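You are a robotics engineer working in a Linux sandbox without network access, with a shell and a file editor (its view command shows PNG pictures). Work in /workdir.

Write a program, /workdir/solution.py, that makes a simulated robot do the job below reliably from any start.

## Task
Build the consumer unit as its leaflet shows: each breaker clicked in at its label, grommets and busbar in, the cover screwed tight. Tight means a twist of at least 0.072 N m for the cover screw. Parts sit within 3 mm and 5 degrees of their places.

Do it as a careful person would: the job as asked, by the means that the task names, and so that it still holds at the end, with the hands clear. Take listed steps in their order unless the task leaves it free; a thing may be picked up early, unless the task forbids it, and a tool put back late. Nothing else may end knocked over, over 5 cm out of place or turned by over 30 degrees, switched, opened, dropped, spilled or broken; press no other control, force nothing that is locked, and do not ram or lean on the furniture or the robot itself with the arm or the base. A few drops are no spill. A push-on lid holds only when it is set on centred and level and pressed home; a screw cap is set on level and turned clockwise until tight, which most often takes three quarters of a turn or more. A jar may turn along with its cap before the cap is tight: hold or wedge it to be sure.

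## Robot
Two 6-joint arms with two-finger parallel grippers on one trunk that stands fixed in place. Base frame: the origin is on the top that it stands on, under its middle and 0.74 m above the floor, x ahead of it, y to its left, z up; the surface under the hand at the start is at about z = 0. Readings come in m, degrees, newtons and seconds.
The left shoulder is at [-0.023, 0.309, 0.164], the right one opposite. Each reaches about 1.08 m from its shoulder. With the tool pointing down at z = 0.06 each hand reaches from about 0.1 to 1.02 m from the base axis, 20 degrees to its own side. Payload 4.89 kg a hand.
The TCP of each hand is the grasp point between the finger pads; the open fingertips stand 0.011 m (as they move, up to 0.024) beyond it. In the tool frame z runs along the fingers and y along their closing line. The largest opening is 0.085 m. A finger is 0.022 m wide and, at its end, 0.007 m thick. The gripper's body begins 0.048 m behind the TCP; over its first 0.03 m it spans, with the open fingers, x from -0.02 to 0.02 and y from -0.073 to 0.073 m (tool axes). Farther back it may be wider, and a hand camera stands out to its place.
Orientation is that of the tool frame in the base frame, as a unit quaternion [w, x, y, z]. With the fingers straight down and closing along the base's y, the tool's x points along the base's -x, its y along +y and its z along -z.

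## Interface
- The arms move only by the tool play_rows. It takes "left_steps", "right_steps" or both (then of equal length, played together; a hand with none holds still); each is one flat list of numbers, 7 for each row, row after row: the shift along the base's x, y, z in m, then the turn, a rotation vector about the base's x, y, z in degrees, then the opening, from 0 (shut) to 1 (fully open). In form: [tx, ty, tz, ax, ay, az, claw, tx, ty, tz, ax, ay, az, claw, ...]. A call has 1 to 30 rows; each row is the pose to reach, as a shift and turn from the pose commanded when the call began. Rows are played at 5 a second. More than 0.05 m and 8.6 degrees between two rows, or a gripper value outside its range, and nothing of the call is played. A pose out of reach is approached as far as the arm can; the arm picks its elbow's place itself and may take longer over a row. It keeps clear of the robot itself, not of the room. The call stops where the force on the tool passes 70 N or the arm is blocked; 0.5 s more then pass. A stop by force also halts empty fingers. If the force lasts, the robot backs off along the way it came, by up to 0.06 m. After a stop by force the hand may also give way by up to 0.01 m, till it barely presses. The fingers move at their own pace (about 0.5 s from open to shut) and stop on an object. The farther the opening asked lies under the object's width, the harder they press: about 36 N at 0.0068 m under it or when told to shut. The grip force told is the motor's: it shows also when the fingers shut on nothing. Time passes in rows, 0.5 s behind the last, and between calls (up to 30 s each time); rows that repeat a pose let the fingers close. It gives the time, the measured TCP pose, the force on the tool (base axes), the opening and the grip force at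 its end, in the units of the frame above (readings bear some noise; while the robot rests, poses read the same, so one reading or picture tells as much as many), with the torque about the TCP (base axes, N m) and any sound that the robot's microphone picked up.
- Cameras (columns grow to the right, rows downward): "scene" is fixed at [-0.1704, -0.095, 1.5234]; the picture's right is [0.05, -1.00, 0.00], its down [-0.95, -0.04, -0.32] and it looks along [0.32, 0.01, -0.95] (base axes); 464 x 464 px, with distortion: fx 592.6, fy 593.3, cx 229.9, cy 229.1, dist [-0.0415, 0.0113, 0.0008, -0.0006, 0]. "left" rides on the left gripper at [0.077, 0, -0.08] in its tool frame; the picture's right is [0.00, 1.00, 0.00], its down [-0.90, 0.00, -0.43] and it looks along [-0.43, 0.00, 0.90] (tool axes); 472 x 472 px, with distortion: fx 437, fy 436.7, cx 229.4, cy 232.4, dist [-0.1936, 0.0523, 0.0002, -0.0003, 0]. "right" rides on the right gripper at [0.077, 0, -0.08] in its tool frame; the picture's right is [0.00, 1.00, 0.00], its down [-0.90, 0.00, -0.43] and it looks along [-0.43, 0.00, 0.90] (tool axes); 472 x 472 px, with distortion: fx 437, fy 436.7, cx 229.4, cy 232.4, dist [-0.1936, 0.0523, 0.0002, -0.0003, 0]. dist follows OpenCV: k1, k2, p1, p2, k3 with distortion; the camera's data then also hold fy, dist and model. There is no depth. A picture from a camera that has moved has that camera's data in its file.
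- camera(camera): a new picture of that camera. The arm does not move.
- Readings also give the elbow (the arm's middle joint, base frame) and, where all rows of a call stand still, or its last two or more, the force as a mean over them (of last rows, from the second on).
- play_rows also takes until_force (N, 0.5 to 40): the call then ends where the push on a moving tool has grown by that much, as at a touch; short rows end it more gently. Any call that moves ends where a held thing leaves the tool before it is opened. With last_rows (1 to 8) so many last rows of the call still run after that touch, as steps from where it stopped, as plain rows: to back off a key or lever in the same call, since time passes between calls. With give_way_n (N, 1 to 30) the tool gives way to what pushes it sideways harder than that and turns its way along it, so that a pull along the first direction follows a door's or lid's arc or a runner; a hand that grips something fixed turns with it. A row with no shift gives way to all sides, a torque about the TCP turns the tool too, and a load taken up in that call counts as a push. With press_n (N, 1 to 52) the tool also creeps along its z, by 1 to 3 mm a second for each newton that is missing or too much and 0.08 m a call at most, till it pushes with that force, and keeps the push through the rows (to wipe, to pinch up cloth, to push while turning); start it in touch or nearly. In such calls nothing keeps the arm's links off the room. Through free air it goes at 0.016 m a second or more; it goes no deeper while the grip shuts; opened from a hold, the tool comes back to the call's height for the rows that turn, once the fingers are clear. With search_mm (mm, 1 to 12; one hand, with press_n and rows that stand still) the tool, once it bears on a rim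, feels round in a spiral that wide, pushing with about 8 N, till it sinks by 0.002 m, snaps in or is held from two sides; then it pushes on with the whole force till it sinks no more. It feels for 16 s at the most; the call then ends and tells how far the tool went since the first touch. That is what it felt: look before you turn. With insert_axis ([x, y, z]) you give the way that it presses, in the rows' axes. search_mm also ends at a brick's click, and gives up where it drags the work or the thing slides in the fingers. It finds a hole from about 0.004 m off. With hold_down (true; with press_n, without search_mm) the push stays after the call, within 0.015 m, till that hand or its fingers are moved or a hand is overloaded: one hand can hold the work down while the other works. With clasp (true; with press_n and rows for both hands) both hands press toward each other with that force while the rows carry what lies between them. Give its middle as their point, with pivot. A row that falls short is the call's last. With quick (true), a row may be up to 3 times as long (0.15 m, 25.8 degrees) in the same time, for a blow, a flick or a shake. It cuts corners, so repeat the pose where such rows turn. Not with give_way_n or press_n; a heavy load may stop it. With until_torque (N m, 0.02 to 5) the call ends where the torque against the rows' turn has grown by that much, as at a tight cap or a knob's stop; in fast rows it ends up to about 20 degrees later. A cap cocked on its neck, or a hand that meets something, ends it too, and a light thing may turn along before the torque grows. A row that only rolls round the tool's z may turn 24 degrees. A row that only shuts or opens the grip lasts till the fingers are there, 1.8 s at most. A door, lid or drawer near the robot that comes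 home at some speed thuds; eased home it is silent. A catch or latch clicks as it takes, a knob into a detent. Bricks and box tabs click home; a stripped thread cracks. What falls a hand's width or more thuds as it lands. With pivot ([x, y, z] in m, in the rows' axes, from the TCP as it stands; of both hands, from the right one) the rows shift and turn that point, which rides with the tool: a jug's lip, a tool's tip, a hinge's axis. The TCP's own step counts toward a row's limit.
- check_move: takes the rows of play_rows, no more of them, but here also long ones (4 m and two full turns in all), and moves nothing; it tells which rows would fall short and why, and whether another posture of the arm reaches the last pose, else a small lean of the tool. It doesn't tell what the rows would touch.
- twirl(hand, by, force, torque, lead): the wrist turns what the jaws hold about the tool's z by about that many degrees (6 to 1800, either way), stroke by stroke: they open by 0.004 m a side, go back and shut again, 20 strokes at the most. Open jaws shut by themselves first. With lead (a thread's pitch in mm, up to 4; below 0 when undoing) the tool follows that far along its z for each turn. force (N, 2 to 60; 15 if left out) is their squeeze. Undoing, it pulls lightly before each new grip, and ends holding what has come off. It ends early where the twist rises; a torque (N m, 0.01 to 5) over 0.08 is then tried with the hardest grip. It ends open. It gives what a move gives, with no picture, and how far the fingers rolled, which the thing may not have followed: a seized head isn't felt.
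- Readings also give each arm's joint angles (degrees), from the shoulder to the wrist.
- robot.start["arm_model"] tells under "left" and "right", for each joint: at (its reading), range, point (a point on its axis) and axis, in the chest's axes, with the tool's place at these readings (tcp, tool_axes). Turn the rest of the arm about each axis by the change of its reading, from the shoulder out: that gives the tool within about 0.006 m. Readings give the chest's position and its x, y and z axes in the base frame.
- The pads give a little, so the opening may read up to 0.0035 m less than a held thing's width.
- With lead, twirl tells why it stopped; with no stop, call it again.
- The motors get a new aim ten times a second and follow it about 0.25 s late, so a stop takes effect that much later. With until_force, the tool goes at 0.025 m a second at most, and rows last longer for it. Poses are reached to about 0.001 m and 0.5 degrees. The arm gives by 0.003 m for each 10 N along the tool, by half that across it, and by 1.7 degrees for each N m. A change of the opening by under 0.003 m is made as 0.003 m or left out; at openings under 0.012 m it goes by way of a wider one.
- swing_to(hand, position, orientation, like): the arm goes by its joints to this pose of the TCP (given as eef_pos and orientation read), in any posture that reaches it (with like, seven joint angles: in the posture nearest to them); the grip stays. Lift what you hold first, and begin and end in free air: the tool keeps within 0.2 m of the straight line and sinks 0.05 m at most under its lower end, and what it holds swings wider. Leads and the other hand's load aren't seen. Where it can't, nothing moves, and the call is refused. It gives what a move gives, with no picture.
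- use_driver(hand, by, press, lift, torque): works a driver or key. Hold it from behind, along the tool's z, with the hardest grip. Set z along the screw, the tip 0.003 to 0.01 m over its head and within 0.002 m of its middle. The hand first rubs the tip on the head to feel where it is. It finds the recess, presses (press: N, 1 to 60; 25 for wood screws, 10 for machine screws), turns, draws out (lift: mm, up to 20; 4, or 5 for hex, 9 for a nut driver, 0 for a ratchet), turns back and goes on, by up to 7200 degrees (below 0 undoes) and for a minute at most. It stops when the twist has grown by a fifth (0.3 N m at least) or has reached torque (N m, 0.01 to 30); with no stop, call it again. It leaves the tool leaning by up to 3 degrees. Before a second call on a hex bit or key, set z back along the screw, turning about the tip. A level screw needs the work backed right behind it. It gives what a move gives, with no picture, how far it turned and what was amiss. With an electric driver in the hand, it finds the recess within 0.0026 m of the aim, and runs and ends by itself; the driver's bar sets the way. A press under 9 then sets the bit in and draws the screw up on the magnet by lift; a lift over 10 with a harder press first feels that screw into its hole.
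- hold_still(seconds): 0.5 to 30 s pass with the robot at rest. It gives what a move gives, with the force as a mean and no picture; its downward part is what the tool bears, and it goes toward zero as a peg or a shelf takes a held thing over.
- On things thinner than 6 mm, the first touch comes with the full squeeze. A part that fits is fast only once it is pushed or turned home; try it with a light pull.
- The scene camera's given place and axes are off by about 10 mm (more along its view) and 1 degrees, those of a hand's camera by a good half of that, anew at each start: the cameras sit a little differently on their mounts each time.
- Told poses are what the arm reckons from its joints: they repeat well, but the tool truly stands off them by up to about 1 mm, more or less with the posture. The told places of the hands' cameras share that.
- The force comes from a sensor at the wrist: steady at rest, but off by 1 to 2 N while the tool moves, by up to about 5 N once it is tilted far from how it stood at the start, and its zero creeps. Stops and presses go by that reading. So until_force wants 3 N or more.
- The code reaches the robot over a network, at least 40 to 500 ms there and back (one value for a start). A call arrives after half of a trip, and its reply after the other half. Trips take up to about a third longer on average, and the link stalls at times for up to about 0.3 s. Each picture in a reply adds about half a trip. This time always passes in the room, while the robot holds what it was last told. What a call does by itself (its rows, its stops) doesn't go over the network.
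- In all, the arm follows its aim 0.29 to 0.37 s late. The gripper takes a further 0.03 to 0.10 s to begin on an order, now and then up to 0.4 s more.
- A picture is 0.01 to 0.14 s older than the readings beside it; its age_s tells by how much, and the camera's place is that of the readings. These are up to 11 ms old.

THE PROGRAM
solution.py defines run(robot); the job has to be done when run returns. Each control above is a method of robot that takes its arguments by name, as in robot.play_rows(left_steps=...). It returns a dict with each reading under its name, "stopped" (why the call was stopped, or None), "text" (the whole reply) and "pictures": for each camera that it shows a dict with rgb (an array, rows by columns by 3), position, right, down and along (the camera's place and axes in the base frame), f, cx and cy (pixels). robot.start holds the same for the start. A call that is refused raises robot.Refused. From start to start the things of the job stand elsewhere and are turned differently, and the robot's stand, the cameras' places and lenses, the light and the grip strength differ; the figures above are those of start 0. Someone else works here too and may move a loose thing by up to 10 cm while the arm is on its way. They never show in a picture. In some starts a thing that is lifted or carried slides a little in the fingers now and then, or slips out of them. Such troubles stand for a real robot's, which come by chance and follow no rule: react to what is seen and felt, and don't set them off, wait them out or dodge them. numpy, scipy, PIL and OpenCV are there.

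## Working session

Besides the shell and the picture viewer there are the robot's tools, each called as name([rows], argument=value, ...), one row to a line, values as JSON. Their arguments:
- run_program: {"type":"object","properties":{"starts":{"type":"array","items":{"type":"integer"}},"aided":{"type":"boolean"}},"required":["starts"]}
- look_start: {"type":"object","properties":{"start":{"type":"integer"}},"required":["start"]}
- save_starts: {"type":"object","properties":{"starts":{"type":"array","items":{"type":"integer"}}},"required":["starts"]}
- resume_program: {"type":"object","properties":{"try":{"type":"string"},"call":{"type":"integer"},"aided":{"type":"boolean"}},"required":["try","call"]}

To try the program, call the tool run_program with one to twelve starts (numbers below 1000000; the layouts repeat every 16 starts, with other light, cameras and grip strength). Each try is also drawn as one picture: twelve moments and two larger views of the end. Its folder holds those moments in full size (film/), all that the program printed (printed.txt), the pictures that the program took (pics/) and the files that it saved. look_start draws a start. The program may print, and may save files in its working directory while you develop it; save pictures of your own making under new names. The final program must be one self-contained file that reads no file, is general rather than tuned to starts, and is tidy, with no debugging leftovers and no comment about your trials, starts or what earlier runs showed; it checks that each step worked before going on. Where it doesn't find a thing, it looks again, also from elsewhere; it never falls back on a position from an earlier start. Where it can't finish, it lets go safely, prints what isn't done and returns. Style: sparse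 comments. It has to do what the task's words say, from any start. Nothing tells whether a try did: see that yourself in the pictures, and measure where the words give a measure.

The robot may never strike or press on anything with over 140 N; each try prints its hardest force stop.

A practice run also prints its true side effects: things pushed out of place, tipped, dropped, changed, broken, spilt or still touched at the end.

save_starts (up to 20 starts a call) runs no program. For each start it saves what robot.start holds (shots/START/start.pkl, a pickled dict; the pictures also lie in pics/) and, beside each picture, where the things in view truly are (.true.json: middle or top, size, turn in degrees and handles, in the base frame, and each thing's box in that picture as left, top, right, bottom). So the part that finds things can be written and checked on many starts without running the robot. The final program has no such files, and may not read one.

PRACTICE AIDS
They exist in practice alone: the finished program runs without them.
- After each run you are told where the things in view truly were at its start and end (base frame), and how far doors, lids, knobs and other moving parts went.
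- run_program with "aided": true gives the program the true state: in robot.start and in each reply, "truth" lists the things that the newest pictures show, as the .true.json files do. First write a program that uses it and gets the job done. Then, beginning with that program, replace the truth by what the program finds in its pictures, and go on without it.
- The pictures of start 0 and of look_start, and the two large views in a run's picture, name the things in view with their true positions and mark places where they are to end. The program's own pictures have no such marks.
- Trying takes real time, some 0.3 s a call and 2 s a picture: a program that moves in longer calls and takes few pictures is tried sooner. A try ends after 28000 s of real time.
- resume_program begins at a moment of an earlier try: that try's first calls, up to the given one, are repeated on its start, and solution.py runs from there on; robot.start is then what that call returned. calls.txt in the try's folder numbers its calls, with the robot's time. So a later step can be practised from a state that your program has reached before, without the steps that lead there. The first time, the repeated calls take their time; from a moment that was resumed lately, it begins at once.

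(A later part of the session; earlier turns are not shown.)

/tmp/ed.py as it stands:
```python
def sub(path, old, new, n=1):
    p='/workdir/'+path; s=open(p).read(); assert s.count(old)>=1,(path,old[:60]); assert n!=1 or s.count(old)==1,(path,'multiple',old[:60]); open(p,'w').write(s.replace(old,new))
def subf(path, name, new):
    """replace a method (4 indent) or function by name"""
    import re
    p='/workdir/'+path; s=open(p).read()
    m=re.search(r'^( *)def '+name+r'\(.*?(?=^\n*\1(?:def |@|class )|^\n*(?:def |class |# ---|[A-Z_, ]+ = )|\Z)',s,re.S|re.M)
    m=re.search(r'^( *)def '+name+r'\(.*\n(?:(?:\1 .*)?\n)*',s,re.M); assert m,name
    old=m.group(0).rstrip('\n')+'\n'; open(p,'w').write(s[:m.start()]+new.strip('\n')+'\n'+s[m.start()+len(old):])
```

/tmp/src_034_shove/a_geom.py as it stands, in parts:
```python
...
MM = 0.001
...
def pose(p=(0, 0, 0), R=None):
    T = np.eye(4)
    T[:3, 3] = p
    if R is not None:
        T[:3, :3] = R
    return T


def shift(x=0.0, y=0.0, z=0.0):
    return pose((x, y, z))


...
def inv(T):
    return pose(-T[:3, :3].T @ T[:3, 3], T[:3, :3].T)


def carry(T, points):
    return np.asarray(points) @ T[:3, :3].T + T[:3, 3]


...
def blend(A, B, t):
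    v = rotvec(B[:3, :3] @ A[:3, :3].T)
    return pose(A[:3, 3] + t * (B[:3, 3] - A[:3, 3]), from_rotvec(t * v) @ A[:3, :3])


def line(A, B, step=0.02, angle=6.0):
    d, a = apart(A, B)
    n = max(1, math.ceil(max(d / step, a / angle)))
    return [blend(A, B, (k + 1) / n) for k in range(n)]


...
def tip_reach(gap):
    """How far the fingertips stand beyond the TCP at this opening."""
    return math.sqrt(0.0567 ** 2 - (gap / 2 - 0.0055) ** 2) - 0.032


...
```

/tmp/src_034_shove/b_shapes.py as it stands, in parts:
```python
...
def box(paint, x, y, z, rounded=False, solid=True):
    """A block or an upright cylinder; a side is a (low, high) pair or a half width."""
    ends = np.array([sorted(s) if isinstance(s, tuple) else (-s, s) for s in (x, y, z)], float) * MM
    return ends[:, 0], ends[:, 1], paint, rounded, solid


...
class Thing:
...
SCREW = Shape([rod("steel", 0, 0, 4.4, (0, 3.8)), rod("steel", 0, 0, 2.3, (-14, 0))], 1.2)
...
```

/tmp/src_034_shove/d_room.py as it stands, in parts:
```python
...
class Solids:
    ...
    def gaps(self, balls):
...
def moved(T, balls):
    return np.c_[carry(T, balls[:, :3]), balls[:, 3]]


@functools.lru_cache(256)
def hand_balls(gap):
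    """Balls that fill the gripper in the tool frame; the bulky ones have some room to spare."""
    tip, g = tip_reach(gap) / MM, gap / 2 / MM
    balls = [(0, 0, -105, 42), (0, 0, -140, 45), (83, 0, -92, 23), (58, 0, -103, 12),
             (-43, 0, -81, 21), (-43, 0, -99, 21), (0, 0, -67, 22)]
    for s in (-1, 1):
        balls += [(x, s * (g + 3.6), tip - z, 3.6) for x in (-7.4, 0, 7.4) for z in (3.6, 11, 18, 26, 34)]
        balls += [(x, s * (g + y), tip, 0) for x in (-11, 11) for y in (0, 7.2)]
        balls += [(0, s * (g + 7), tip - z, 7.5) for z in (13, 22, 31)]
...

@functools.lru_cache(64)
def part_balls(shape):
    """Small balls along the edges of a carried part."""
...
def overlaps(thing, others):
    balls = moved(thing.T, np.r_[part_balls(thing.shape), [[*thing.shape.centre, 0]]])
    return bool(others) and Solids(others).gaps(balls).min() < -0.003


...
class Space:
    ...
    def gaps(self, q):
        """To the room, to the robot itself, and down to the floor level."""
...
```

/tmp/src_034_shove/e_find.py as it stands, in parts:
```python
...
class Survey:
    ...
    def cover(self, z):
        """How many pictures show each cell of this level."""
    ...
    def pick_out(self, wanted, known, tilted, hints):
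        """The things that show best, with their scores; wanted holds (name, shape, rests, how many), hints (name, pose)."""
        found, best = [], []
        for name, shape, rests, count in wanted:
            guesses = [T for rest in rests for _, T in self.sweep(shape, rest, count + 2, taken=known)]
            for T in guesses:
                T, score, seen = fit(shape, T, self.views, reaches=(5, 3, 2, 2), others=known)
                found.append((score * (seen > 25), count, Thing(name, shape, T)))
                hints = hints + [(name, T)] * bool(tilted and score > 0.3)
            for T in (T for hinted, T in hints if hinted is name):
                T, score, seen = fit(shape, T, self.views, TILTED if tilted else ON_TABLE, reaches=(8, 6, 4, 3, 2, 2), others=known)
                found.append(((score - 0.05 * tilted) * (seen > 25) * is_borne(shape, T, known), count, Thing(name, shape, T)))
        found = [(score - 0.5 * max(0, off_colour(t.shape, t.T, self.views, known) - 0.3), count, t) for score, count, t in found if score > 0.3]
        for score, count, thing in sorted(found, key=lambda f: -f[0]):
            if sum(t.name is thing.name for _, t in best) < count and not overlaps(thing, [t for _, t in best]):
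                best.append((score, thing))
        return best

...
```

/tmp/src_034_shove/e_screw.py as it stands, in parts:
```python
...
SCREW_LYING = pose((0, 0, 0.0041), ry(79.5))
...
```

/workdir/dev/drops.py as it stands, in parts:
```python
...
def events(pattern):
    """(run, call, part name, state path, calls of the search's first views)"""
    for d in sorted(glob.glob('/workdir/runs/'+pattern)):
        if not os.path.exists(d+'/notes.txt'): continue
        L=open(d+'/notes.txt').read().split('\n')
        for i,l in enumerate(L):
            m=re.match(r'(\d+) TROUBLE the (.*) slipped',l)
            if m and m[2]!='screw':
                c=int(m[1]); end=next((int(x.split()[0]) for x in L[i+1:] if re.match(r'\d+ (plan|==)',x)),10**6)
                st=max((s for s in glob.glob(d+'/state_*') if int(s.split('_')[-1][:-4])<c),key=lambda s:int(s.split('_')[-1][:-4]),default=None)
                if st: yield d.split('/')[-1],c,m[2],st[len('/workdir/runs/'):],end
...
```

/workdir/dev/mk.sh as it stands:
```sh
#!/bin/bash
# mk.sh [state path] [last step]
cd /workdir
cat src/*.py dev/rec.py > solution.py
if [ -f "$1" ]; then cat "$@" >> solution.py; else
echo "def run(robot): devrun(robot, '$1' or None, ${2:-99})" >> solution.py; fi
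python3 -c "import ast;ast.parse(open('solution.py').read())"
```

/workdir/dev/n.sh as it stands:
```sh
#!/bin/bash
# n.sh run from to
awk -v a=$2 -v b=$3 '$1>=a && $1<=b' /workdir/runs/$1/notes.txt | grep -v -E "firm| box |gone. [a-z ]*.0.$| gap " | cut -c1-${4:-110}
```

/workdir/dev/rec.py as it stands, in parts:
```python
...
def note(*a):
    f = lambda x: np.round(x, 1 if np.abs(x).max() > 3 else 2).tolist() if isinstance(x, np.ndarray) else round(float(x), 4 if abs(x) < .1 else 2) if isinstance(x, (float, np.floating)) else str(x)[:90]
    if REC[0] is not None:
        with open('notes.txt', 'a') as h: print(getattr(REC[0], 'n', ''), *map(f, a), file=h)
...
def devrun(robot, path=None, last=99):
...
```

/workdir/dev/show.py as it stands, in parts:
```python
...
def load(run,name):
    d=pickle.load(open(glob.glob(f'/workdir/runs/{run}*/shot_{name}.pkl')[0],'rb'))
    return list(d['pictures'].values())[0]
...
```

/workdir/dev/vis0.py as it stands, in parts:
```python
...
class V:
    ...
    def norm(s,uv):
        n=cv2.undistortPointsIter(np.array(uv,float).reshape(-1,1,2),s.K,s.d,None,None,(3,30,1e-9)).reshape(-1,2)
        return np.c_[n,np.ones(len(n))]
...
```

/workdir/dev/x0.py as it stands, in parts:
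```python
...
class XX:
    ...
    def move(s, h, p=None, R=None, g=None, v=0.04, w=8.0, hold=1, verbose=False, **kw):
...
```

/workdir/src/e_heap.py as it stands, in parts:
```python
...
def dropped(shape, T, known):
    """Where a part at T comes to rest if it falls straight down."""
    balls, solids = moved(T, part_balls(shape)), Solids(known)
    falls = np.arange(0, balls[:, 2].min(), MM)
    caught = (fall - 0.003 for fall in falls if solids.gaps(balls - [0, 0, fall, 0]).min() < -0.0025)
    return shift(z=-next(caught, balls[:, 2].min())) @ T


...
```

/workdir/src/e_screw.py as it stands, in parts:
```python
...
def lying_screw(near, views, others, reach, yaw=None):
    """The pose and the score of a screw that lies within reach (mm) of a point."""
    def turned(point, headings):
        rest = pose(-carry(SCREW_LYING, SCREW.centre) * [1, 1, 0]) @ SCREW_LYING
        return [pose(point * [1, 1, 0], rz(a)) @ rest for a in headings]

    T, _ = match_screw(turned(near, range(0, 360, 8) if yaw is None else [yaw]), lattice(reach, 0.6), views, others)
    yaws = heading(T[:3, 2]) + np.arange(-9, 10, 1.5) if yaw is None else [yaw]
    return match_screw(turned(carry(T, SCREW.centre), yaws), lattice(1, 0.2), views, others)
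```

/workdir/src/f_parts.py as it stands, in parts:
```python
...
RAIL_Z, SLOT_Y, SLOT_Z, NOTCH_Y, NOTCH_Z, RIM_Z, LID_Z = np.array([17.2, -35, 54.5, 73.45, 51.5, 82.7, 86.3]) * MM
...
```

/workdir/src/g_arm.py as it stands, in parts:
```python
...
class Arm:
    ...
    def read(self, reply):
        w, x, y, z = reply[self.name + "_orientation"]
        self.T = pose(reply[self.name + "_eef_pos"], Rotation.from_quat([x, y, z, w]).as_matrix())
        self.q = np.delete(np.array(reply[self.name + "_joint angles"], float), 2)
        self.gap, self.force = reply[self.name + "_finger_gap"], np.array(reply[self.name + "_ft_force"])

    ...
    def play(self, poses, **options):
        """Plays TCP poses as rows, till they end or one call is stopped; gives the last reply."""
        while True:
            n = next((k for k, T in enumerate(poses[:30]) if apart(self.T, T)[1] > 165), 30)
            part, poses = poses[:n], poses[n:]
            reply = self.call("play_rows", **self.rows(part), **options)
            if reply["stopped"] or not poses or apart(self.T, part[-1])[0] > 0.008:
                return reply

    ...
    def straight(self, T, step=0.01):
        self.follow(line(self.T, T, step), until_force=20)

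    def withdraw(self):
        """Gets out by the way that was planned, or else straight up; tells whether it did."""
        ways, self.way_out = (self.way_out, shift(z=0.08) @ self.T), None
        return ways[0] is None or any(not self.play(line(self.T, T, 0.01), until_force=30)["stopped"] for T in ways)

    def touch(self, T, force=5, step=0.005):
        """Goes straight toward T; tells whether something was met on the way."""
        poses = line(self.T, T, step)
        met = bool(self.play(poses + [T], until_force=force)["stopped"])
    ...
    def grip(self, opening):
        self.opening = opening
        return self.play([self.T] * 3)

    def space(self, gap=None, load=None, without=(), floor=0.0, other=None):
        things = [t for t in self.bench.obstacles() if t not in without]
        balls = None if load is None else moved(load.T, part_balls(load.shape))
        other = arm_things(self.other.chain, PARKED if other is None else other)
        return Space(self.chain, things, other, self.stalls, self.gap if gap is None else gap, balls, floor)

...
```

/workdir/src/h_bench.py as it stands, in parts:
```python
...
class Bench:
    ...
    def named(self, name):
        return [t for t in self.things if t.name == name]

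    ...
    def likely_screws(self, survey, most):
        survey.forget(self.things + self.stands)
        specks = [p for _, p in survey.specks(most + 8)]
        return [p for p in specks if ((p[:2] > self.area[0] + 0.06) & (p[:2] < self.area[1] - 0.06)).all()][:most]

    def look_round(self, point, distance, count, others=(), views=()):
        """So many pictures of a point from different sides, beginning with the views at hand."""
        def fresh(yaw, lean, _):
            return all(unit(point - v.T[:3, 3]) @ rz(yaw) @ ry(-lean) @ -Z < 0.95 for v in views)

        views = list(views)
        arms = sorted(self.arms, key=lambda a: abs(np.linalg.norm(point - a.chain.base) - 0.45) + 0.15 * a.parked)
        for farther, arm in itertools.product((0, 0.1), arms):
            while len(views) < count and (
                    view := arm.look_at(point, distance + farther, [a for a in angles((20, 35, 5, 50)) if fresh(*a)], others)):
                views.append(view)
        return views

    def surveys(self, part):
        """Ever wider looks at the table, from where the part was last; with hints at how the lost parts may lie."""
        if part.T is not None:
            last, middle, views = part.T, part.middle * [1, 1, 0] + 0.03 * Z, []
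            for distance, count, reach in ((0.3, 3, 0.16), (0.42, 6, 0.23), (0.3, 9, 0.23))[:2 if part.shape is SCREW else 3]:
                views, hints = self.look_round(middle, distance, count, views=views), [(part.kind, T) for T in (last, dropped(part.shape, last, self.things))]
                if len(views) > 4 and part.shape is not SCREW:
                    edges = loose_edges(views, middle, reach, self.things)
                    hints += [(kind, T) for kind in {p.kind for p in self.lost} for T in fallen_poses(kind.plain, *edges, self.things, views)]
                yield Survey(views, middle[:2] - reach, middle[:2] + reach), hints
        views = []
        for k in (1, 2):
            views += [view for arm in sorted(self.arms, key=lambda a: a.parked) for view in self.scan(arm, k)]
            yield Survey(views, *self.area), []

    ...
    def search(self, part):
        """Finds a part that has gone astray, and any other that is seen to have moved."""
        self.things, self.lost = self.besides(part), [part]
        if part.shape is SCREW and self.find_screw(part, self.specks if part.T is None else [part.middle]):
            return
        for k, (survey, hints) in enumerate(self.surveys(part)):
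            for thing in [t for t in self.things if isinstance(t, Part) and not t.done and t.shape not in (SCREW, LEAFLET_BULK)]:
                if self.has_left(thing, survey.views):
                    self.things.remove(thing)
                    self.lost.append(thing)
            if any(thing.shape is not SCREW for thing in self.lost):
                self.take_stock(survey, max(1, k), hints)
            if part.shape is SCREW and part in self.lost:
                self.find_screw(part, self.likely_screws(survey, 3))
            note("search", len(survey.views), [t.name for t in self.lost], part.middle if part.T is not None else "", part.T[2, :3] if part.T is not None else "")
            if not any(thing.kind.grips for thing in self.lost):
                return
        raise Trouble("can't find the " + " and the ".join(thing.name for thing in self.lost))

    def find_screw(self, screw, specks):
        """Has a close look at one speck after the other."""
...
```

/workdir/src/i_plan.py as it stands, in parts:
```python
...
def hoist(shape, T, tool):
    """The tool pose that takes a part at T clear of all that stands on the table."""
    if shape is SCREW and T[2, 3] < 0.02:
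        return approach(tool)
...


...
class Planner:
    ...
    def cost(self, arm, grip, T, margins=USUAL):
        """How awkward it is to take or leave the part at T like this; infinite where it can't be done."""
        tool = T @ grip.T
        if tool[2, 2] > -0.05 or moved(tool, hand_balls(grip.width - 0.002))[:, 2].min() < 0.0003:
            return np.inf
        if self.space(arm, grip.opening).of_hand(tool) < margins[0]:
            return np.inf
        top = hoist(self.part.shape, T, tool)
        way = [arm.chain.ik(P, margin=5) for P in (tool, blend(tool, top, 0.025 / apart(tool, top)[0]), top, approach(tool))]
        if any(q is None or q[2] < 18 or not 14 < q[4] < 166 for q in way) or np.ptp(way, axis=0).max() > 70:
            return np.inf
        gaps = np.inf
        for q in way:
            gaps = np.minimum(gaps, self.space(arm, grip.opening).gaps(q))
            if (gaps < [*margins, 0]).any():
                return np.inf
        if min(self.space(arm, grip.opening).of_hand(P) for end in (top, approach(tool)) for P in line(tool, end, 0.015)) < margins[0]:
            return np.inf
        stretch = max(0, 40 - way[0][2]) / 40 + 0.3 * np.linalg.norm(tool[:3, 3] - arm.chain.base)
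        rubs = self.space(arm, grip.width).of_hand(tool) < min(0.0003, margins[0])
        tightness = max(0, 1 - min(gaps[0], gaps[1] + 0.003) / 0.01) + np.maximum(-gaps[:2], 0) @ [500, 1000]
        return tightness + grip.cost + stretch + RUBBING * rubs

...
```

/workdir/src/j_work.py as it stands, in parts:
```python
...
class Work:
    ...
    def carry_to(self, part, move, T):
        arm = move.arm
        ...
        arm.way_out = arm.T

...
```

View /workdir/v/a.png

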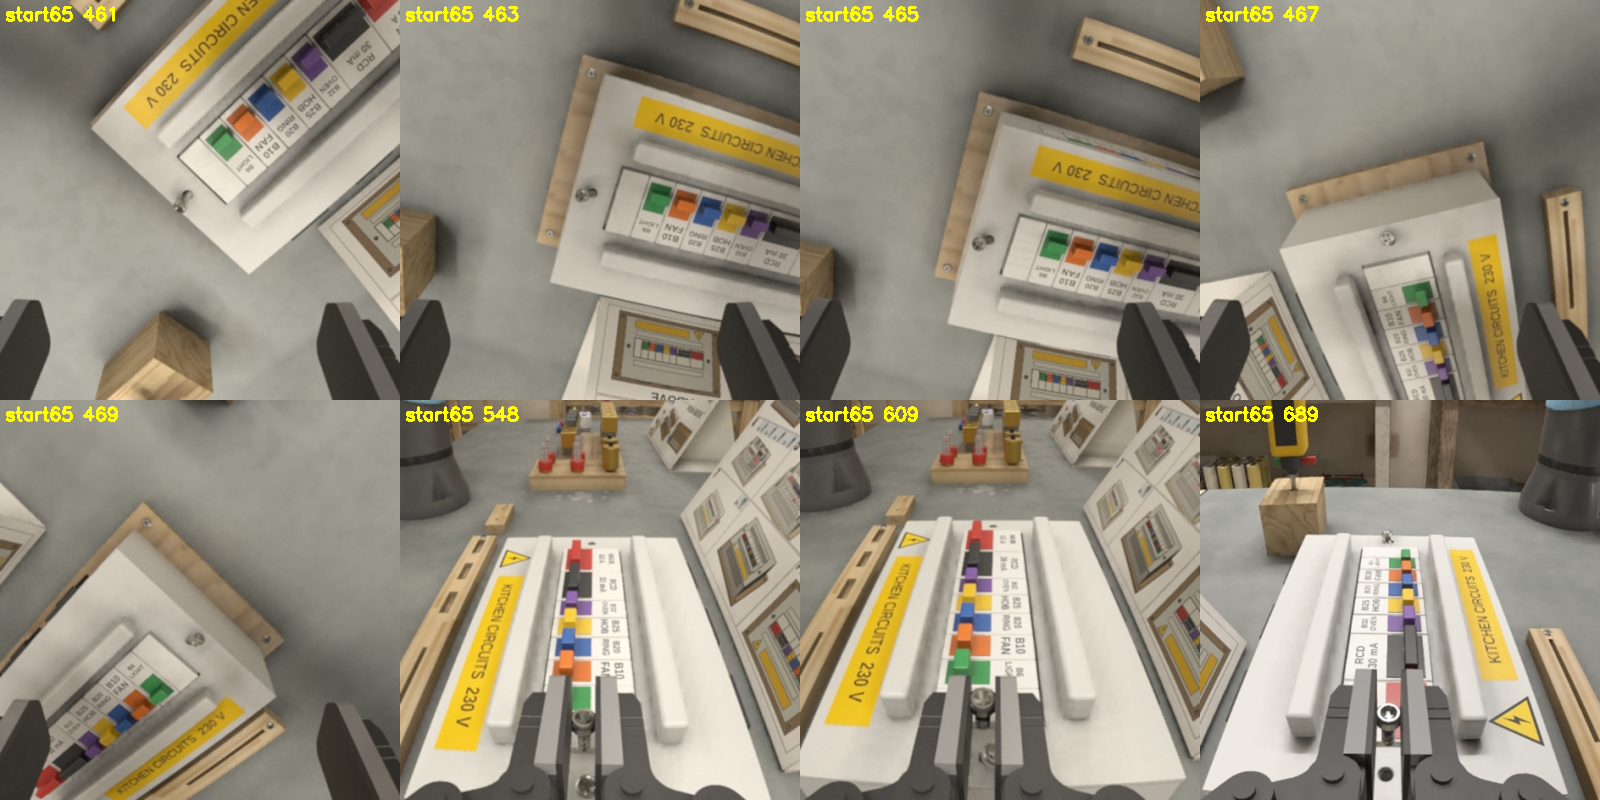

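```bash
cd /workdir; for d in runs/0{1,2,3}*_start*; do grep -q DROP $d/notes.txt 2>/dev/null && continue; [ -f $d/notes.txt ] || continue; grep -E "TROUBLE .*(slipped|left the tool)" $d/notes.txt | while read c rest; do echo "$d $c $rest | $(awk -v c=$c '$1==c-1' $d/log.txt | cut -c1-75) | $(awk -v c=$c '$1==c' $d/log.txt | cut -c1-85)" | sed 's/runs.//; s/TROUBLE the //; s/ from the fingers//; s/play_rows//g; s/until_force/uf/g' | cut -c1-230; done; done
```

```text
022_start1 244 oven breaker slipped | 243 546.8  right 3 {} [0.2497, -0.3122, 0.0712] [-0.1, 0.6, -0.1]  | 244 548.2  right 7 {} [0.2492, -0.312, 0.154] [-0.5, 0.6, -0.2] 0.0 stopped 
022_start1 423 screw slipped | 422 901.3  right 7 {} [0.225, 0.2517, 0.1294] [1.0, 0.1, 0.1] 0.00 | 423 903.5  right 6 {} [0.3059, 0.1978, 0.1304] [0.5, -0.2, -0.1] 0.0 heard: 
023_start2 144 earth leakage breaker slipped | 143 305.7  right 7 {} [0.1811, -0.1047, 0.1465] [-0.7, 0.0, -1.5]  | 144 307.4  right 23 {} [0.1849, -0.1186, 0.1867] [-0.2, 0.1, 0.5] 0.0 heard:
023_start2 210 hob breaker slipped | 209 445.4  right 3 {} [0.3839, -0.2172, 0.0716] [0.6, -0.1, 0.2] 0 | 210 447.0  right 7 {} [0.3828, -0.2174, 0.1733] [0.4, 0.1, 0.2] 0.0 stopped 
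023_start4 120 main switch slipped | 119 291.1  right 3 {} [0.3431, -0.4617, 0.041] [-0.6, 0.0, 0.5] 0. | 120 292.8  right 7 {} [0.3431, -0.4614, 0.1274] [-0.5, 0.5, 0.6] 0.0 stopped
023_start7 128 TROUBLE stopped in row 7 (right hand): the held thing left the tool; the commanded pose is now the | 127 319.7  right 3 {} [0.4649, -0.4438, 0.0372] [-0.3, -0.6, 0.8]  | 128 322.0  right 7 {} [0.4647, -0.4439, 0.150
023_start9 318 fan breaker slipped | 317 759.2  right 3 {} [0.2649, -0.2316, 0.0718] [0.0, -0.4, 0.1] 0 | 318 761.2  right 7 {} [0.2652, -0.2318, 0.1724] [-0.2, -0.4, -0.3] 0.0 stopp
023_start9 370 blanking piece slipped | 369 867.4  left 7 {} [0.1907, -0.2968, 0.1846] [0.0, 0.4, -0.6] 0. | 370 871.2  left 22 {} [0.3122, -0.16, 0.1913] [0.5, 0.1, -0.2] 0.0 heard: th
023_start9 404 busbar slipped | 403 946.8  right 7 {} [0.1834, -0.0804, 0.1376] [-0.6, -0.7, -1.2] | 404 949.3  right 8 {} [0.1717, -0.1286, 0.1374] [-0.2, -0.8, -0.1] 0.0 heard
029_start39 144 main switch slipped | 143 410.8 camera right 0 {'camera': 'right'}    taken | 144 413.2  right 17 {'uf': 5} [0.3551, 0.0547, 0.1694] [0.1, -0.5, 
029_start40 155 TROUBLE stopped in row 23 (left hand): the held thing left the tool; the commanded pose is now the | 154 368.3  left 13 {'uf': 20} [0.2161, -0.1407, 0.1505] [ | 155 373.7  left 23 {} [0.1828, -0.1141, 0.1814] [1.1,
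029_start40 445 screw slipped | 444 1059.5  left 3 {} [0.3156, 0.2656, 0.0241] [-1.0, 0.6, 0.8] 0. | 445 1064.6  left 12 {'uf': 20} [0.315, 0.2648, 0.13] [-0.2, -0.1, 0
029_start41 164 earth leakage breaker slipped | 163 420.3  right 13 {'uf': 20} [0.1994, -0.15, 0.1831] [0 | 164 425.1  right 22 {} [0.3274, 0.0195, 0.2008] [-0.5, -0.1, 0.5] 0.0 stoppe
029_start42 138 main switch slipped | 137 367.9  right 13 {'uf': 20} [0.1257, -0.1657, 0.1494]  | 138 369.5  right 29 {} [0.1254, -0.1656, 0.1888] [0.0, 0.3, -0.2] 0.0 heard:
029_start42 277 lighting breaker slipped | 276 746.6  right 13 {'uf': 20} [0.2647, -0.2576, 0.1841]  | 277 748.3  right 7 {} [0.3335, -0.1566, 0.198] [-0.2, 0.0, -0.2] 0.0 heard: 
029_start42 318 lighting breaker slipped | 317 861.6  right 3 {} [0.2429, -0.2543, 0.0721] [0.5, 0.1, 0.5] 0. | 318 864.3  right 13 {'uf': 20} [0.2423, -0.2548, 0.1201] [0.2, -0.1
030_start30 179 TROUBLE stopped in row 4 (right hand): the held thing left the tool; the commanded pose is now the | 178 479.7  right 3 {} [0.1207, -0.0925, 0.0715] [0.7, -0.5, -1.1]  | 179 481.9  right 13 {'uf': 20} [0.1206, -0.0
030_start30 507 screw slipped | 506 1364.2  left 3 {} [0.0719, 0.0849, 0.0239] [-1.2, -0.3, 0.4] 0 | 507 1370.1  left 18 {'uf': 20} [0.1721, 0.0849, 0.1075] [-1.4, -0.6
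030_start32 181 main switch slipped | 180 461.9  right 3 {} [0.3635, -0.4248, 0.041] [-0.2, 0.5, 1.8] 0. | 181 463.6  right 13 {'uf': 20} [0.363, -0.4244, 0.0695] [-0.9, 1.6,
030_start39 79 grommet slipped | 78 201.7  left 3 {} [0.0965, 0.1322, 0.0392] [0.3, -0.1, 0.0] 0.00 | 79 206.0  left 13 {'uf': 20} [0.096, 0.1327, 0.1268] [0.5, 0.1, 0.1
030_start39 435 screw slipped | 434 1196.9  right 3 {} [0.3166, 0.2037, 0.0249] [0.7, -0.5, 0.7] 0 | 435 1202.2  right 12 {'uf': 20} [0.3164, 0.2039, 0.1301] [0.1, -0.1
030_start41 97 grommet slipped | 96 223.1  left 3 {} [0.1782, 0.0743, 0.0428] [-0.2, 0.1, -0.1] 0.0 | 97 227.4  left 13 {'uf': 20} [0.1777, 0.0743, 0.1353] [-0.3, -0.3, 
034_start58 430 screw slipped | 429 1180.9  left 18 {'uf': 20} [0.079, 0.1827, 0.1298] [1 | 430 1182.8  left 18 {} [0.0183, 0.201, 0.1764] [1.4, -0.2, -0.8] 0.0 heard: 
034_start60 212 oven breaker slipped | 211 533.5  right 3 {} [0.1583, -0.1691, 0.0714] [-0.3, 0.0, -0.2]  | 212 535.6  right 13 {'uf': 20} [0.1586, -0.1694, 0.1082] [-0.3, 0.5
034_start60 383 screw slipped | 382 943.8  left 22 {} [0.3037, 0.3306, 0.1315] [-0.8, -1.4, 0.8] 0 | 383 948.8  left 23 {} [0.3682, 0.2566, 0.1298] [-0.8, -1.0, -0.4] 0.0 heard:
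034_start61 178 earth leakage breaker slipped | 177 518.6  right 3 {} [0.1403, -0.199, 0.0714] [0.4, 0.6, 0.7] 0.0 | 178 522.1  right 13 {'uf': 20} [0.1397, -0.1994, 0.1375] [0.2, 0.3,
034_start64 339 blanking piece slipped | 338 950.7  left 13 {'uf': 20} [0.2356, -0.3712, 0.1837] [ | 339 954.1  left 23 {} [0.3258, -0.2361, 0.1948] [-0.6, -0.2, -0.4] 0.0 heard
```

```bash
cd /workdir; dev/n.sh 036_start71 78 200 170 | grep -v " best" | head -50; echo; dev/n.sh 036_start66 57 210 170 | head -40;  echo; dev/n.sh 036_start67 80 170 170 | head -30
```

```text
78 DROP grommet [37.6, 63.9, 112.0]
80 TROUBLE the grommet slipped
86 search 3 [] [0.42, -0.05, 0.03] [-0.02, -0.09, 1.0]
86 plan grommet right True 21.24 1.0
88 locate grommet 0.49 [-0.04, 0.42, 0.03] 0.93 
91 locate grommet 0.43 [-0.22, -0.44, -0.07] 0.23 
91 down [0.57, -0.02, -0.47] 0.7
93 TROUBLE the fingers missed the grommet
100 search 3 [] [0.42, -0.05, 0.03] [-0.03, -0.09, 1.0]
100 plan grommet right True 20.93 1.0
102 locate grommet 0.38 [0.36, 0.28, -0.04] 0.89 
105 locate grommet 0.4 [0.05, 0.26, 0.03] 0.71 
105 down [0.87, -0.82, -0.08] 0.63
107 TROUBLE stopped in row 2 (right hand): the force on the tool changed by as much as was asked; the 
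117 search 3 [] [0.42, -0.05, 0.03] [-0.0, 0.01, 1.0]
117 plan grommet right True 21.0 1.0
119 locate grommet 0.65 [-0.34, -0.16, 0.01] 0.17 
122 locate grommet 0.57 [-0.43, 0.21, 0.39] 0.3 
122 down [0.51, -0.47, -0.31] 0.41
124 TROUBLE stopped in row 2 (right hand): the force on the tool changed by as much as was asked; the 
134 search 3 [] [0.42, -0.05, 0.03] [-0.0, 0.01, 1.0]
134 plan grommet right True 21.0 1.0
136 locate grommet 0.61 [-0.25, 0.32, 0.01] 0.45 
139 locate grommet 0.61 [-0.47, -0.47, -0.11] 0.21 
139 down [0.02, 0.31, 0.37] 0.54
141 TROUBLE stopped in row 2 (right hand): the force on the tool changed by as much as was asked; the 
151 search 3 [] [0.42, -0.05, 0.03] [-0.0, 0.01, 1.0]
151 plan grommet right True 20.99 1.0
153 locate grommet 0.71 [0.04, 0.48, -0.02] 0.54 
156 locate grommet 0.62 [-0.27, -0.2, -0.01] 0.31 
156 down [0.07, 0.06, -0.14] 0.52
158 TROUBLE stopped in row 2 (right hand): the force on the tool changed by as much as was asked; the 
168 search 3 [] [0.42, -0.05, 0.03] [0.0, 0.01, 1.0]
168 plan grommet right True 20.99 1.0
170 locate grommet 0.61 [-0.29, 0.5, -0.02] 0.25 
173 locate grommet 0.65 [-0.27, 0.17, -0.09] 0.12 
173 down [0.18, 0.34, 0.62] 0.15
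175 TROUBLE stopped in row 2 (right hand): the force on the tool changed by as much as was asked; the 
185 search 3 [] [0.42, -0.05, 0.03] [-0.0, 0.01, 1.0]
185 plan grommet right True 21.01 1.0
187 locate grommet 0.62 [-0.15, 0.4, -0.02] 0.45 
190 locate grommet 0.64 [-0.34, -0.06, -0.25] 0.25 
190 down [0.38, 0.08, -0.15] 0.45
192 TROUBLE stopped in row 2 (right hand): the force on the tool changed by as much as was asked; the 

57 DROP grommet [52.5, 69.7, 112.4]
59 TROUBLE the grommet slipped
65    best (('grommet', 'busbar'), np.float64(0.48), [0.427, -0.067, 0.021])
65 search 3 ['grommet'] [0.43, -0.07, 0.02] [-0.0, 0.05, 1.0]
71    best (('grommet', 'busbar'), np.float64(0.83), [0.211, 0.102, 0.023])
71 search 6 [] [0.21, 0.1, 0.02] [0.0, 0.0, 1.0]
71 plan grommet left True 20.56 1.0
74 locate grommet 0.76 [0.77, -1.38, -0.03] 0.82 
77 locate grommet 0.62 [-0.32, 0.31, -0.08] 0.78 
77 down [0.77, -0.58, 0.38] 0.8
81 in hand 0.62 [-2.18, 1.85, 0.7] [0.05, -0.79, 0.36]
83 touch [-0.1, -0.4, 26.8] [0.4, 0.3, 0.7]
85 search [-0.2, -1.23, -0.69] [0.8, -0.1, 0.7]
87 press [0.1, -1.33, -0.89] [1.3, -0.9, 3.1] 
90 seated 0.78 117.8 [0.77, 0.29, -0.34] 0.92
90 == 2 grommet 2 222 336
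90 plan grommet left True 0.65 1.0
92 locate grommet 0.55 [0.5, 5.2, -0.0] 0.25 
95 locate grommet 0.29 [1.57, 0.68, 0.01] 0.25 
95 TROUBLE the grommet has moved
102    best (('grommet', 'busbar'), np.float64(0.79), [0.212, 0.16, 0.022])
102 search 3 [] [0.21, 0.16, 0.02] [-0.01, 0.01, 1.0]
102 plan grommet left True 20.66 1.0
104 locate grommet 0.73 [-0.27, -0.04, 0.01] 0.25 
107 locate grommet 0.69 [-0.04, -0.37, 0.09] 0.24 
107 down [-0.45, 0.58, -0.31] 0.42
111 in hand 0.71 [-1.07, 0.86, -0.06] [0.12, -1.19, -0.06]
113 touch [-0.4, 1.0, 28.1] [0.2, 0.2, 1.3]
115 search [-0.29, -0.8, 0.52] [0.6, 0.2, 1.0]
117 press [0.11, -0.9, 0.32] [-1.0, 1.3, 6.0] 
120 seated 0.72 80.8 [0.74, 0.29, -0.3] 0.78
120 == 3 grommet 3 290 388
120 plan grommet left True 0.63 1.0
122 locate grommet 0.53 [0.3, 5.6, -0.0] 0.3 
125 locate grommet 0.29 [0.21, -0.42, 0.01] 0.0561 
125 TROUBLE the grommet has moved
132    best (('grommet', 'busbar'), np.float64(0.2), [0.21, -0.064, 0.02])
132 search 3 ['grommet'] [0.21, -0.06, 0.02] [0.02, -0.12, 0.99]
138    best (('grommet', 'busbar'), np.float64(0.36), [0.023, 0.066, 0.004])
138 search 6 ['grommet'] [0.02, 0.07, 0.0] [0.0, 1.0, 0.0]

80 DROP grommet [1.2, 73.1, 98.1]
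82 TROUBLE the grommet slipped
89    best (('grommet', 'busbar'), np.float64(0.56), [0.319, 0.176, 0.004])
89 search 3 [] [0.32, 0.18, 0.0] [-0.0, -1.0, 0.0]
89 plan grommet left False 6.75 1.0
91 locate grommet 0.46 [-2.19, -0.59, -0.0] 1.04 
94 locate grommet 0.0 [0.0, 0.0, 0.0] 0.0 hidden
94 down [-0.12, -0.73, 0.31] 0.29
96 TROUBLE the fingers missed the grommet
103    best (('grommet', 'busbar'), np.float64(0.18), [0.209, 0.266, 0.026])
103 search 3 ['grommet'] [0.21, 0.27, 0.03] [0.01, -0.12, 0.99]
109    best (('grommet', 'busbar'), np.float64(0.33), [0.32, 0.02, 0.02])
109 search 6 ['grommet'] [0.32, 0.02, 0.02] [-0.02, -1.0, -0.0]
115    best (('grommet', 'busbar'), np.float64(0.38), [0.314, 0.178, -0.0])
115 search 9 ['grommet'] [0.31, 0.18, -0.0] [-0.02, -0.99, 0.13]
144    best (('grommet', 'busbar'), np.float64(0.29), [0.535, 0.652, 0.003])
144 search 14 ['grommet'] [0.54, 0.65, 0.0] [-0.29, 0.96, 0.01]
169    best (('grommet', 'busbar'), np.float64(0.37), [0.532, 0.649, 0.004])
169 search 26 ['grommet'] [0.53, 0.65, 0.0] [0.0, 1.0, -0.0]
169 == FAILED grommet 2 can't find the grommet
```

```bash
cd /workdir; cat /tmp/ed.py; cp -r src /tmp/src_036; cat src/c_view.py | sed -n 1,240p; cat /tmp/c1.py
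```

```text
def sub(path, old, new, n=1):
    p='/workdir/'+path; s=open(p).read(); assert s.count(old)>=1,(path,old[:60]); assert n!=1 or s.count(old)==1,(path,'multiple',old[:60]); open(p,'w').write(s.replace(old,new))
def subf(path, name, new):
    """replace a method (4 indent) or function by name"""
    import re
    p='/workdir/'+path; s=open(p).read()
    m=re.search(r'^( *)def '+name+r'\(.*?(?=^\n*\1(?:def |@|class )|^\n*(?:def |class |# ---|[A-Z_, ]+ = )|\Z)',s,re.S|re.M)
    m=re.search(r'^( *)def '+name+r'\(.*\n(?:(?:\1 .*)?\n)*',s,re.M); assert m,name
    old=m.group(0).rstrip('\n')+'\n'; open(p,'w').write(s[:m.start()]+new.strip('\n')+'\n'+s[m.start()+len(old):])


# ---------------------------------------------------------------- pictures and pose fitting

class View:
    """One picture. mount is the correction of the told camera pose, shared by a hand's pictures."""

    def __init__(self, picture, mount, hides=()):
        self.rgb = cv2.GaussianBlur(np.asarray(picture["rgb"], np.float32), (0, 0), 0.6)
        self.f = np.array([picture["f"], picture.get("fy", picture["f"])])
        self.c = np.array([picture["cx"], picture["cy"]])
        self.dist = np.array(picture.get("dist", np.zeros(5)), float)
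        u, _, vt = np.linalg.svd(np.c_[picture["right"], picture["down"], picture["along"]])
        self.told = pose(picture["position"], u @ vt)
        self.mount, self.hides = mount, list(hides)
        self.size = np.array(self.rgb.shape[1::-1])
        slopes = np.linalg.norm(self.rgb[:, 2:] - self.rgb[:, :-2], axis=2) / 2
        self.grain = 0.4 + float(np.percentile(slopes, 35))
        self.usual = np.median(self.rgb[::6, ::6], (0, 1))

    @property
    def T(self):
        return self.told @ self.mount

    def project(self, points):
        T = self.T
        c = (points - T[:3, 3]) @ T[:3, :3]
        depth = np.maximum(c[..., 2], 1e-4)
        x, y = np.clip(c[..., 0] / depth, -1.1, 1.1), np.clip(c[..., 1] / depth, -1.1, 1.1)
        k1, k2, p1, p2, k3 = self.dist
        r = x * x + y * y
        s = 1 + r * (k1 + r * (k2 + r * k3))
        bent = np.stack([x * s + 2 * p1 * x * y + p2 * (r + 2 * x * x),
                         y * s + 2 * p2 * x * y + p1 * (r + 2 * y * y)], -1)
        return bent * self.f + self.c

    def rays(self, uv):
        flat = cv2.undistortPoints(((uv - self.c) / self.f).reshape(-1, 1, 2), np.eye(3), self.dist).reshape(-1, 2)
        return unit(np.c_[flat, np.ones(len(flat))]) @ self.T[:3, :3].T

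    def sample(self, uv):
        uv = np.asarray(uv, np.float32).reshape(len(uv), -1, 2)
        return cv2.remap(self.rgb, uv, None, cv2.INTER_LINEAR, borderMode=cv2.BORDER_REPLICATE)

    def frames(self, points):
        """Whether the patch that these points span reaches into the picture."""
        uv = self.project(points)
        return bool((uv.max(0) > 0).all() and (uv.min(0) < self.size).all())

    def sees(self, points, others=(), border=4):
        uv = self.project(points)
        free = ((uv > border) & (uv < self.size - 1 - border)).all(1)
        free[free] = in_sight(self.T[:3, 3], points[free], [*self.hides, *others])
        return free


def in_sight(eye, points, things):
    free = np.ones(len(points), bool)
    for thing in things:
        if not free.any():
            break
        back = inv(thing.T)
        source = carry(back, eye)
        rays = carry(back, points[free]) - source
        radius = np.linalg.norm(thing.shape.bounds[1] - thing.shape.centre)
        if np.linalg.norm(np.cross(unit(rays), thing.shape.centre - source), axis=1).min() < radius:
            free[free] = thing.shape.cast(source, rays)[0] > 1 - 0.5 * MM / np.linalg.norm(rays, axis=1)
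    return free


class Edges:
    """The edges of a shape that a view should show, and the steps in the picture near them."""

    def __init__(self, shape, T, view, others=()):
        self.view = view
        eye = carry(inv(T), view.T[:3, 3])
        P, along = shape.outline(eye)
        keep = view.sees(carry(T, P), others)
        P, along = P[keep], along[keep]
        across = np.cross(unit(P - eye), along)
        far = np.linalg.norm(P - eye, axis=1)
        keep = (shape.cast(eye, P - eye)[0] > 1 - 0.4 * MM / far) & (np.linalg.norm(across, axis=1) > 0.25)
        P, along = P[keep], along[keep]
        pixel = unit(across[keep]) * far[keep, None] / view.f[0]
        pieces, faces = [], []
        for offset in (-2.2, -0.6, 0.6, 2.2):
            _, piece, axis = shape.cast(eye, P + offset * pixel - eye)
            pieces.append(piece)
            faces.append(np.where(piece < 0, -1, 3 * shape.paint[piece] + axis))
        lone = (faces[0] == faces[1]) & (faces[2] == faces[3])
        change = (shape.colour[pieces[2]] - shape.colour[pieces[1]]) * ((pieces[1] >= 0) & (pieces[2] >= 0))[:, None]
        plain = faces[1] == faces[2]
        self.P, self.along, self.pixel = P[lone], along[lone], pixel[lone]
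        self.change = (unit(change) * (np.linalg.norm(change, axis=1) > 150)[:, None])[lone]
        self.weight = np.where(plain, 0.4, 1.0)[lone]

    def __len__(self):
        return len(self.P)

    def search(self, T, reach):
        view, P = self.view, carry(T, self.P)
        self.uv = view.project(P)
        along = unit(view.project(carry(T, self.P + 0.2 * MM * self.along)) - self.uv)
        normal = np.c_[-along[:, 1], along[:, 0]]
        side = view.project(carry(T, self.P + self.pixel)) - self.uv
        self.normal = normal * np.where((normal * side).sum(1) < 0, -1, 1)[:, None]
        s = np.arange(-reach - 1.25, reach + 1.3, 0.5)
        grid = self.uv[:, None] + s[:, None] * self.normal[:, None]
        profile = sum(view.sample(grid + k * along[:, None]) for k in (-1.2, 0, 1.2)) / 3
        slope = (profile[:, 3:] - profile[:, :-3]) / 1.5
        signed = np.maximum((slope * self.change[:, None]).sum(-1), 0)
        g = np.where(self.change.any(1)[:, None], signed, np.linalg.norm(slope, axis=-1))
        a, b, c = g[:, :-2], g[:, 1:-1], g[:, 2:]
        peak = (b >= a) & (b > c)
        self.at = s[2:-3] + 0.25 + 0.25 * (a - c) / np.where(peak, a - 2 * b + c, -np.inf)
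        b = b * peak
        self.strength = b ** 2 / (b ** 2 + (2.5 * view.grain) ** 2 + 0.1 * b.max(1, keepdims=True) ** 2)
        return self

    def pin(self, T):
        """Keeps only the steps that lie on the edges in this pose."""
        self.search(T, 2)
        miss, good, _, _ = self.match(T, 1.6)
        self.at, self.strength = miss[:, None], (good / self.weight)[:, None]
        return self

    def match(self, T, width):
        """Misses in pixels, their weights, the points, and how the misses change as the points move."""
        P = carry(T, self.P)
        uv = self.view.project(P)
        miss = self.at - ((uv - self.uv) * self.normal).sum(1)[:, None]
        good = self.strength / (1 + (miss / width) ** 2) ** 2
        n, best = np.arange(len(P)), good.argmax(1)
        slope = np.stack([((self.view.project(P + 1e-5 * e) - uv) * self.normal).sum(1) for e in (X, Y, Z)], 1)
        return miss[n, best], good[n, best] * self.weight, P, slope / 1e-5


def nudge(T, x, pivot, axes):
    R = from_rotvec(axes @ x[3:])
    return pose(pivot + R @ (T[:3, 3] - pivot) + axes @ x[:3], R @ T[:3, :3])


def twist_rows(P, slope, pivot, axes):
    return np.c_[slope @ axes, np.cross(P - pivot, slope) @ axes]


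def spread(mm, deg):
    return np.r_[np.multiply(mm, MM), np.radians(deg)]


ON_TABLE, TILTED = spread((20, 20, 1.0), (0.4, 0.4, 20)), spread((8, 8, 5), (8, 8, 8))


def fit(shape, T0, views, sigma=ON_TABLE, axes=np.eye(3), reaches=(6, 4, 2.5, 2), others=(), pivot=None, slack=0.7):
    """The pose near T0 at which the shape's edges lie on the pictures', the share that do, and their count.

    Each picture may have been taken some slack (mm) off its told place."""
    pivot = carry(T0, shape.centre) if pivot is None else pivot
    views = [v for v in views if v.frames(carry(T0, shape.corners))]
    sigma = np.r_[sigma, np.full(3 * len(views), slack * MM + 1e-6)]
    x, T, seen = np.zeros(len(sigma)), T0, []

    def shown(i):
        return pose(x[6 + 3 * i:9 + 3 * i]) @ T

    for k, reach in enumerate(reaches):
        if k % 2 == 0:
            seen = [(i, e) for i, e in enumerate(Edges(shape, T, v, others) for v in views) if len(e)]
        for i, e in seen:
            e.search(shown(i), reach)
        for width in (0.8, 0.55, 0.4):
            H, b = np.diag(sigma ** -2.0), -x / sigma ** 2
            for i, e in seen:
                miss, w, P, slope = e.match(shown(i), width * reach)
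                J, own = np.c_[twist_rows(P, slope, pivot + axes @ x[:3], axes), slope], np.r_[:6, 6 + 3 * i:9 + 3 * i]
                H[np.ix_(own, own)] += J.T @ (J * w[:, None])
                b[own] += J.T @ (miss * w)
            x = x + np.linalg.solve(H, b)
            T = nudge(T0, x[:6], pivot, axes)
    count = sum(e.weight.sum() for _, e in seen)
    return T, sum(e.match(shown(i), 1.6)[1].sum() for i, e in seen) / max(count, 1), count


def pixels(shape, T, view, others):
    """Colours on and around the shape; the paint (-1 around it) and the face's axis at each, and their area."""
    uv = view.project(carry(T, shape.corners))
    low, high = np.maximum(uv.min(0) - 8, 2), np.minimum(uv.max(0) + 8, view.size - 3)
    if (high - low < 10).any():
        return np.zeros((0, 3)), np.zeros(0), np.zeros(0), 0
    step = max(1, math.sqrt((high - low).prod() / 3000))
    uv = np.stack(np.meshgrid(*(np.arange(a, b, step) for a, b in zip(low, high))), -1).reshape(-1, 2)
    eye, rays = view.T[:3, 3], view.rays(uv)
    depth, piece, axis = shape.cast(carry(inv(T), eye), rays @ T[:3, :3])
    depth = np.where(piece < 0, np.linalg.norm(carry(T, shape.centre) - eye), depth)
    clear = view.sees(eye + rays * depth[:, None], others)
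    return view.sample(uv)[clear, 0], np.where(piece < 0, -1, shape.paint[piece])[clear], axis[clear], step ** 2


def tones(shape, T, views, others):
    """The colour that each paint shows on the shape's upper faces, per picture."""
    found = []
    for view in views:
        colours, paint, axis, area = pixels(shape, T, view, others)
        upper = {name: colours[(paint == k) & (axis == np.abs(T[2, :3]).argmax())] for k, name in enumerate(PAINT)}
        found.append({name: np.median(seen, 0) + 1 for name, seen in upper.items() if len(seen) * area >= 20})
    return found


def off_colour(shape, T, views, others):
    """For a white, grey or black shape, the share of it that shows otherwise."""
    name, wrong = list(PAINT)[shape.paint[0]], [np.zeros(1)]
    for view in views if name in ("white", "grey", "black") else ():
        colours, paint, _, _ = pixels(shape, T, view, others)
        ratio = np.log((colours[paint == shape.paint[0]] + 8) / (view.usual + 8))
        tinted = np.linalg.norm(ratio[:, [0, 2]] - ratio[:, [1]], axis=1) > 0.2
        wrong.append(tinted | ((ratio.mean(1) > -0.1) & (name == "black")))
    return np.concatenate(wrong).mean()


def contrast(seen, a, b):
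    """The log ratio of two paints' colours; None where no picture shows both."""
    ratios = [np.log(t[a] / t[b]) for t in seen if a in t and b in t]
    return np.median(ratios, 0) if ratios else None


def tint(ratio):
    hue = ratio - ratio.mean()
    return np.r_[hue / max(0.3, np.linalg.norm(hue)), 0.5 * np.clip(ratio.mean(), -1.5, 0)]


def unlikeness(ratio, paint):
    """How far a colour, given as a log ratio to white, is from a paint."""
    if ratio is None:
        return 1.0
    return float(np.linalg.norm(tint(ratio) - tint(0.6 * np.log(np.divide(PAINT[paint], PAINT["white"])))))
SALT = 2
def run(robot):
    arm_chaos(robot, {'grommet': .4, 'breaker': .25, 'busbar': .6, 'cover': .3, 'screw': .5}); devrun(robot)
```

```bash
cd /workdir; cat > /tmp/e1.py <<'EOF'
exec(open('/tmp/ed.py').read())
sub('src/d_room.py','''@functools.lru_cache(64)
def part_balls''','''@functools.lru_cache(256)
def jaw_balls(width, opening):
    """Points in the room that the pads sweep as they shut."""
    ys = [s * y for s in (-1, 1) for y in np.arange(width / 2 + MM, opening / 2, MM)]
    return np.array([(x, y, tip_reach(width) - z, 0) for x in (-0.008, 0.008) for y in ys for z in (0.003, 0.02)])


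@functools.lru_cache(64)
def part_balls''')
sub('src/i_plan.py','''        top = hoist(self.part.shape, T, tool)
''','''        if self.space(arm, grip.opening).room.gaps(moved(tool, jaw_balls(grip.width, grip.opening))).min() < -0.0008:
            return np.inf
        top = hoist(self.part.shape, T, tool)
''')
subf('src/g_arm.py','withdraw','''
    def withdraw(self):
        """Gets out by the way that was planned, or else straight up; tells whether it did."""
        for T in (self.way_out, shift(z=0.08) @ self.T):
            if self.way_out is not None and not self.play(line(self.T, T, 0.01), until_force=30)["stopped"]:
                self.way_out = None
        return self.way_out is None
''')
sub('src/e_find.py','''            if sum(t.name is thing.name for _, t in best) < count and not overlaps(thing, [t for _, t in best]):
''','''            fresh = not any(t.shape is thing.shape and np.linalg.norm(t.middle - thing.middle) < 0.008 for t in known)
            if fresh and sum(t.name is thing.name for _, t in best) < count and not overlaps(thing, [t for _, t in best]):
''')
sub('src/h_bench.py','''                views, hints = self.look_round(middle, distance, count, views=views), [(part.kind, T) for T in (last, dropped(part.shape, last, self.things))]
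''','''                views = self.look_round(middle, distance, count, views=views)
                hints = [(part.kind, blend(last, dropped(part.shape, last, self.things), t)) for t in np.linspace(0, 1, 6)]
''')
sub('src/e_screw.py','''    """The pose and the score of a screw that lies within reach (mm) of a point."""
    def turned(point, headings):
        rest = pose(-carry(SCREW_LYING, SCREW.centre) * [1, 1, 0]) @ SCREW_LYING
''','''    """The pose and the score of a screw that lies within reach (mm) of a point, on the table or on the cover."""
    def turned(point, headings):
        rest = shift(z=LID_Z * (near[2] > 0.08)) @ pose(-carry(SCREW_LYING, SCREW.centre) * [1, 1, 0]) @ SCREW_LYING
''')
sub('src/h_bench.py','''self.specks if part.T is None else [part.middle]):''','''self.specks if part.T is None else [part.middle * [1, 1, 0]]):''')
sub('src/h_bench.py','''            if part.shape is SCREW and part in self.lost:
                self.find_screw(part, self.likely_screws(survey, 3))
''','''            if part.shape is SCREW and part in self.lost:
                self.find_screw(part, itertools.chain(self.likely_screws(survey, 3), self.on_cover() if k % 3 == 0 else ()))
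''')
sub('src/h_bench.py','''    def look_round(''','''    def on_cover(self):
        """The likeliest places of a screw that has fallen on the cover."""
        views = self.look_round(carry(self.box.T, LID_Z * Z), 0.28, 3)
        cells = carry(self.box.T, [(x * MM, y * MM, LID_Z) for x in range(-100, 101, 40) for y in range(-57, 58, 38)])
        for T, score in sorted((lying_screw(p, views, (), 20) for p in cells if views), key=lambda f: -f[1])[:3]:
            note("on cover", score, T[:3, 3])
            if score > 0.5 and not overlaps(Thing("screw", SCREW, T), self.named("screw")):
                yield carry(T, SCREW.centre)

    def look_round(''')
EOF
python3 /tmp/e1.py; ls runs/034_start5[89]/state_13* runs/034_start6*/state_13* runs/036_start6*/state_13*; sed -n 1,162p src/a_geom.py | grep -n "^def \|^class \|^[A-Z]"
```

```text
runs/034_start58/state_13_341.pkl
runs/034_start59/state_13_381.pkl
runs/034_start60/state_13_361.pkl
runs/034_start61/state_13_351.pkl
runs/034_start62/state_13_375.pkl
runs/034_start63/state_13_325.pkl
runs/034_start64/state_13_398.pkl
runs/036_start65/state_13_435.pkl
runs/036_start68/state_13_491.pkl
runs/036_start69/state_13_573.pkl
12:MM = 0.001
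13:X, Y, Z = np.eye(3)
14:DOWN = np.diag([-1.0, 1.0, -1.0])
15:HANDS = ("left", "right")
20:def rx(deg):
25:def ry(deg):
30:def rz(deg):
35:def pose(p=(0, 0, 0), R=None):
43:def shift(x=0.0, y=0.0, z=0.0):
47:def turn(R):
51:def inv(T):
55:def carry(T, points):
59:def from_rotvec(v):
63:def rotvec(R):
67:def apart(A, B):
73:def blend(A, B, t):
78:def line(A, B, step=0.02, angle=6.0):
84:def unit(v):
89:def wrap(deg):
93:def heading(v):
97:def aiming(z, y):
106:UPPER, FORE, SIDE, WRIST, HAND, SHOULDER_Z = 0.425, 0.392, 0.134, 0.1, 0.242, 0.164
107:FULL_GAP = 0.085
110:def tip_reach(gap):
115:class Chain:
```

```bash
cd /workdir; cat > dev/e11.py <<'EOF'
def run(robot):
    rng = np.random.default_rng(int(abs(robot.start['left_eef_pos'][0] + robot.start['right_eef_pos'][1]) * 1e4) + SALT)
    stand = Work.stand_in_hole; n = [0]
    def stand2(self, part, move):
        n[0] += 1
        if n[0] in (1, 3):
            arm = move.arm; t = move.target.copy(); t[0, 3] *= rng.uniform(0.1, 1); t[1, 3] = rng.uniform(-0.065, 0.065)
            self.carry_to(part, move, arm.box @ t)
            load, arm.load = arm.load, None
            note('DROP', load.name, (inv(arm.box) @ arm.T @ load.T)[:3, 3] / MM)
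            arm.opening = arm.gap + 0.008; arm.play([arm.T] * 4); arm.opening = 0; arm.load = load; arm.play([arm.T] * 4)
        return stand(self, part, move)
    Work.stand_in_hole = stand2
    devrun(robot, '034_start58/state_13*,034_start59/state_13*,034_start60/state_13*,034_start61/state_13*,034_start62/state_13*,034_start63/state_13*,034_start64/state_13*', 15)
SALT = 0
EOF
dev/mk.sh dev/e11.py
```

```text
(no output)
```

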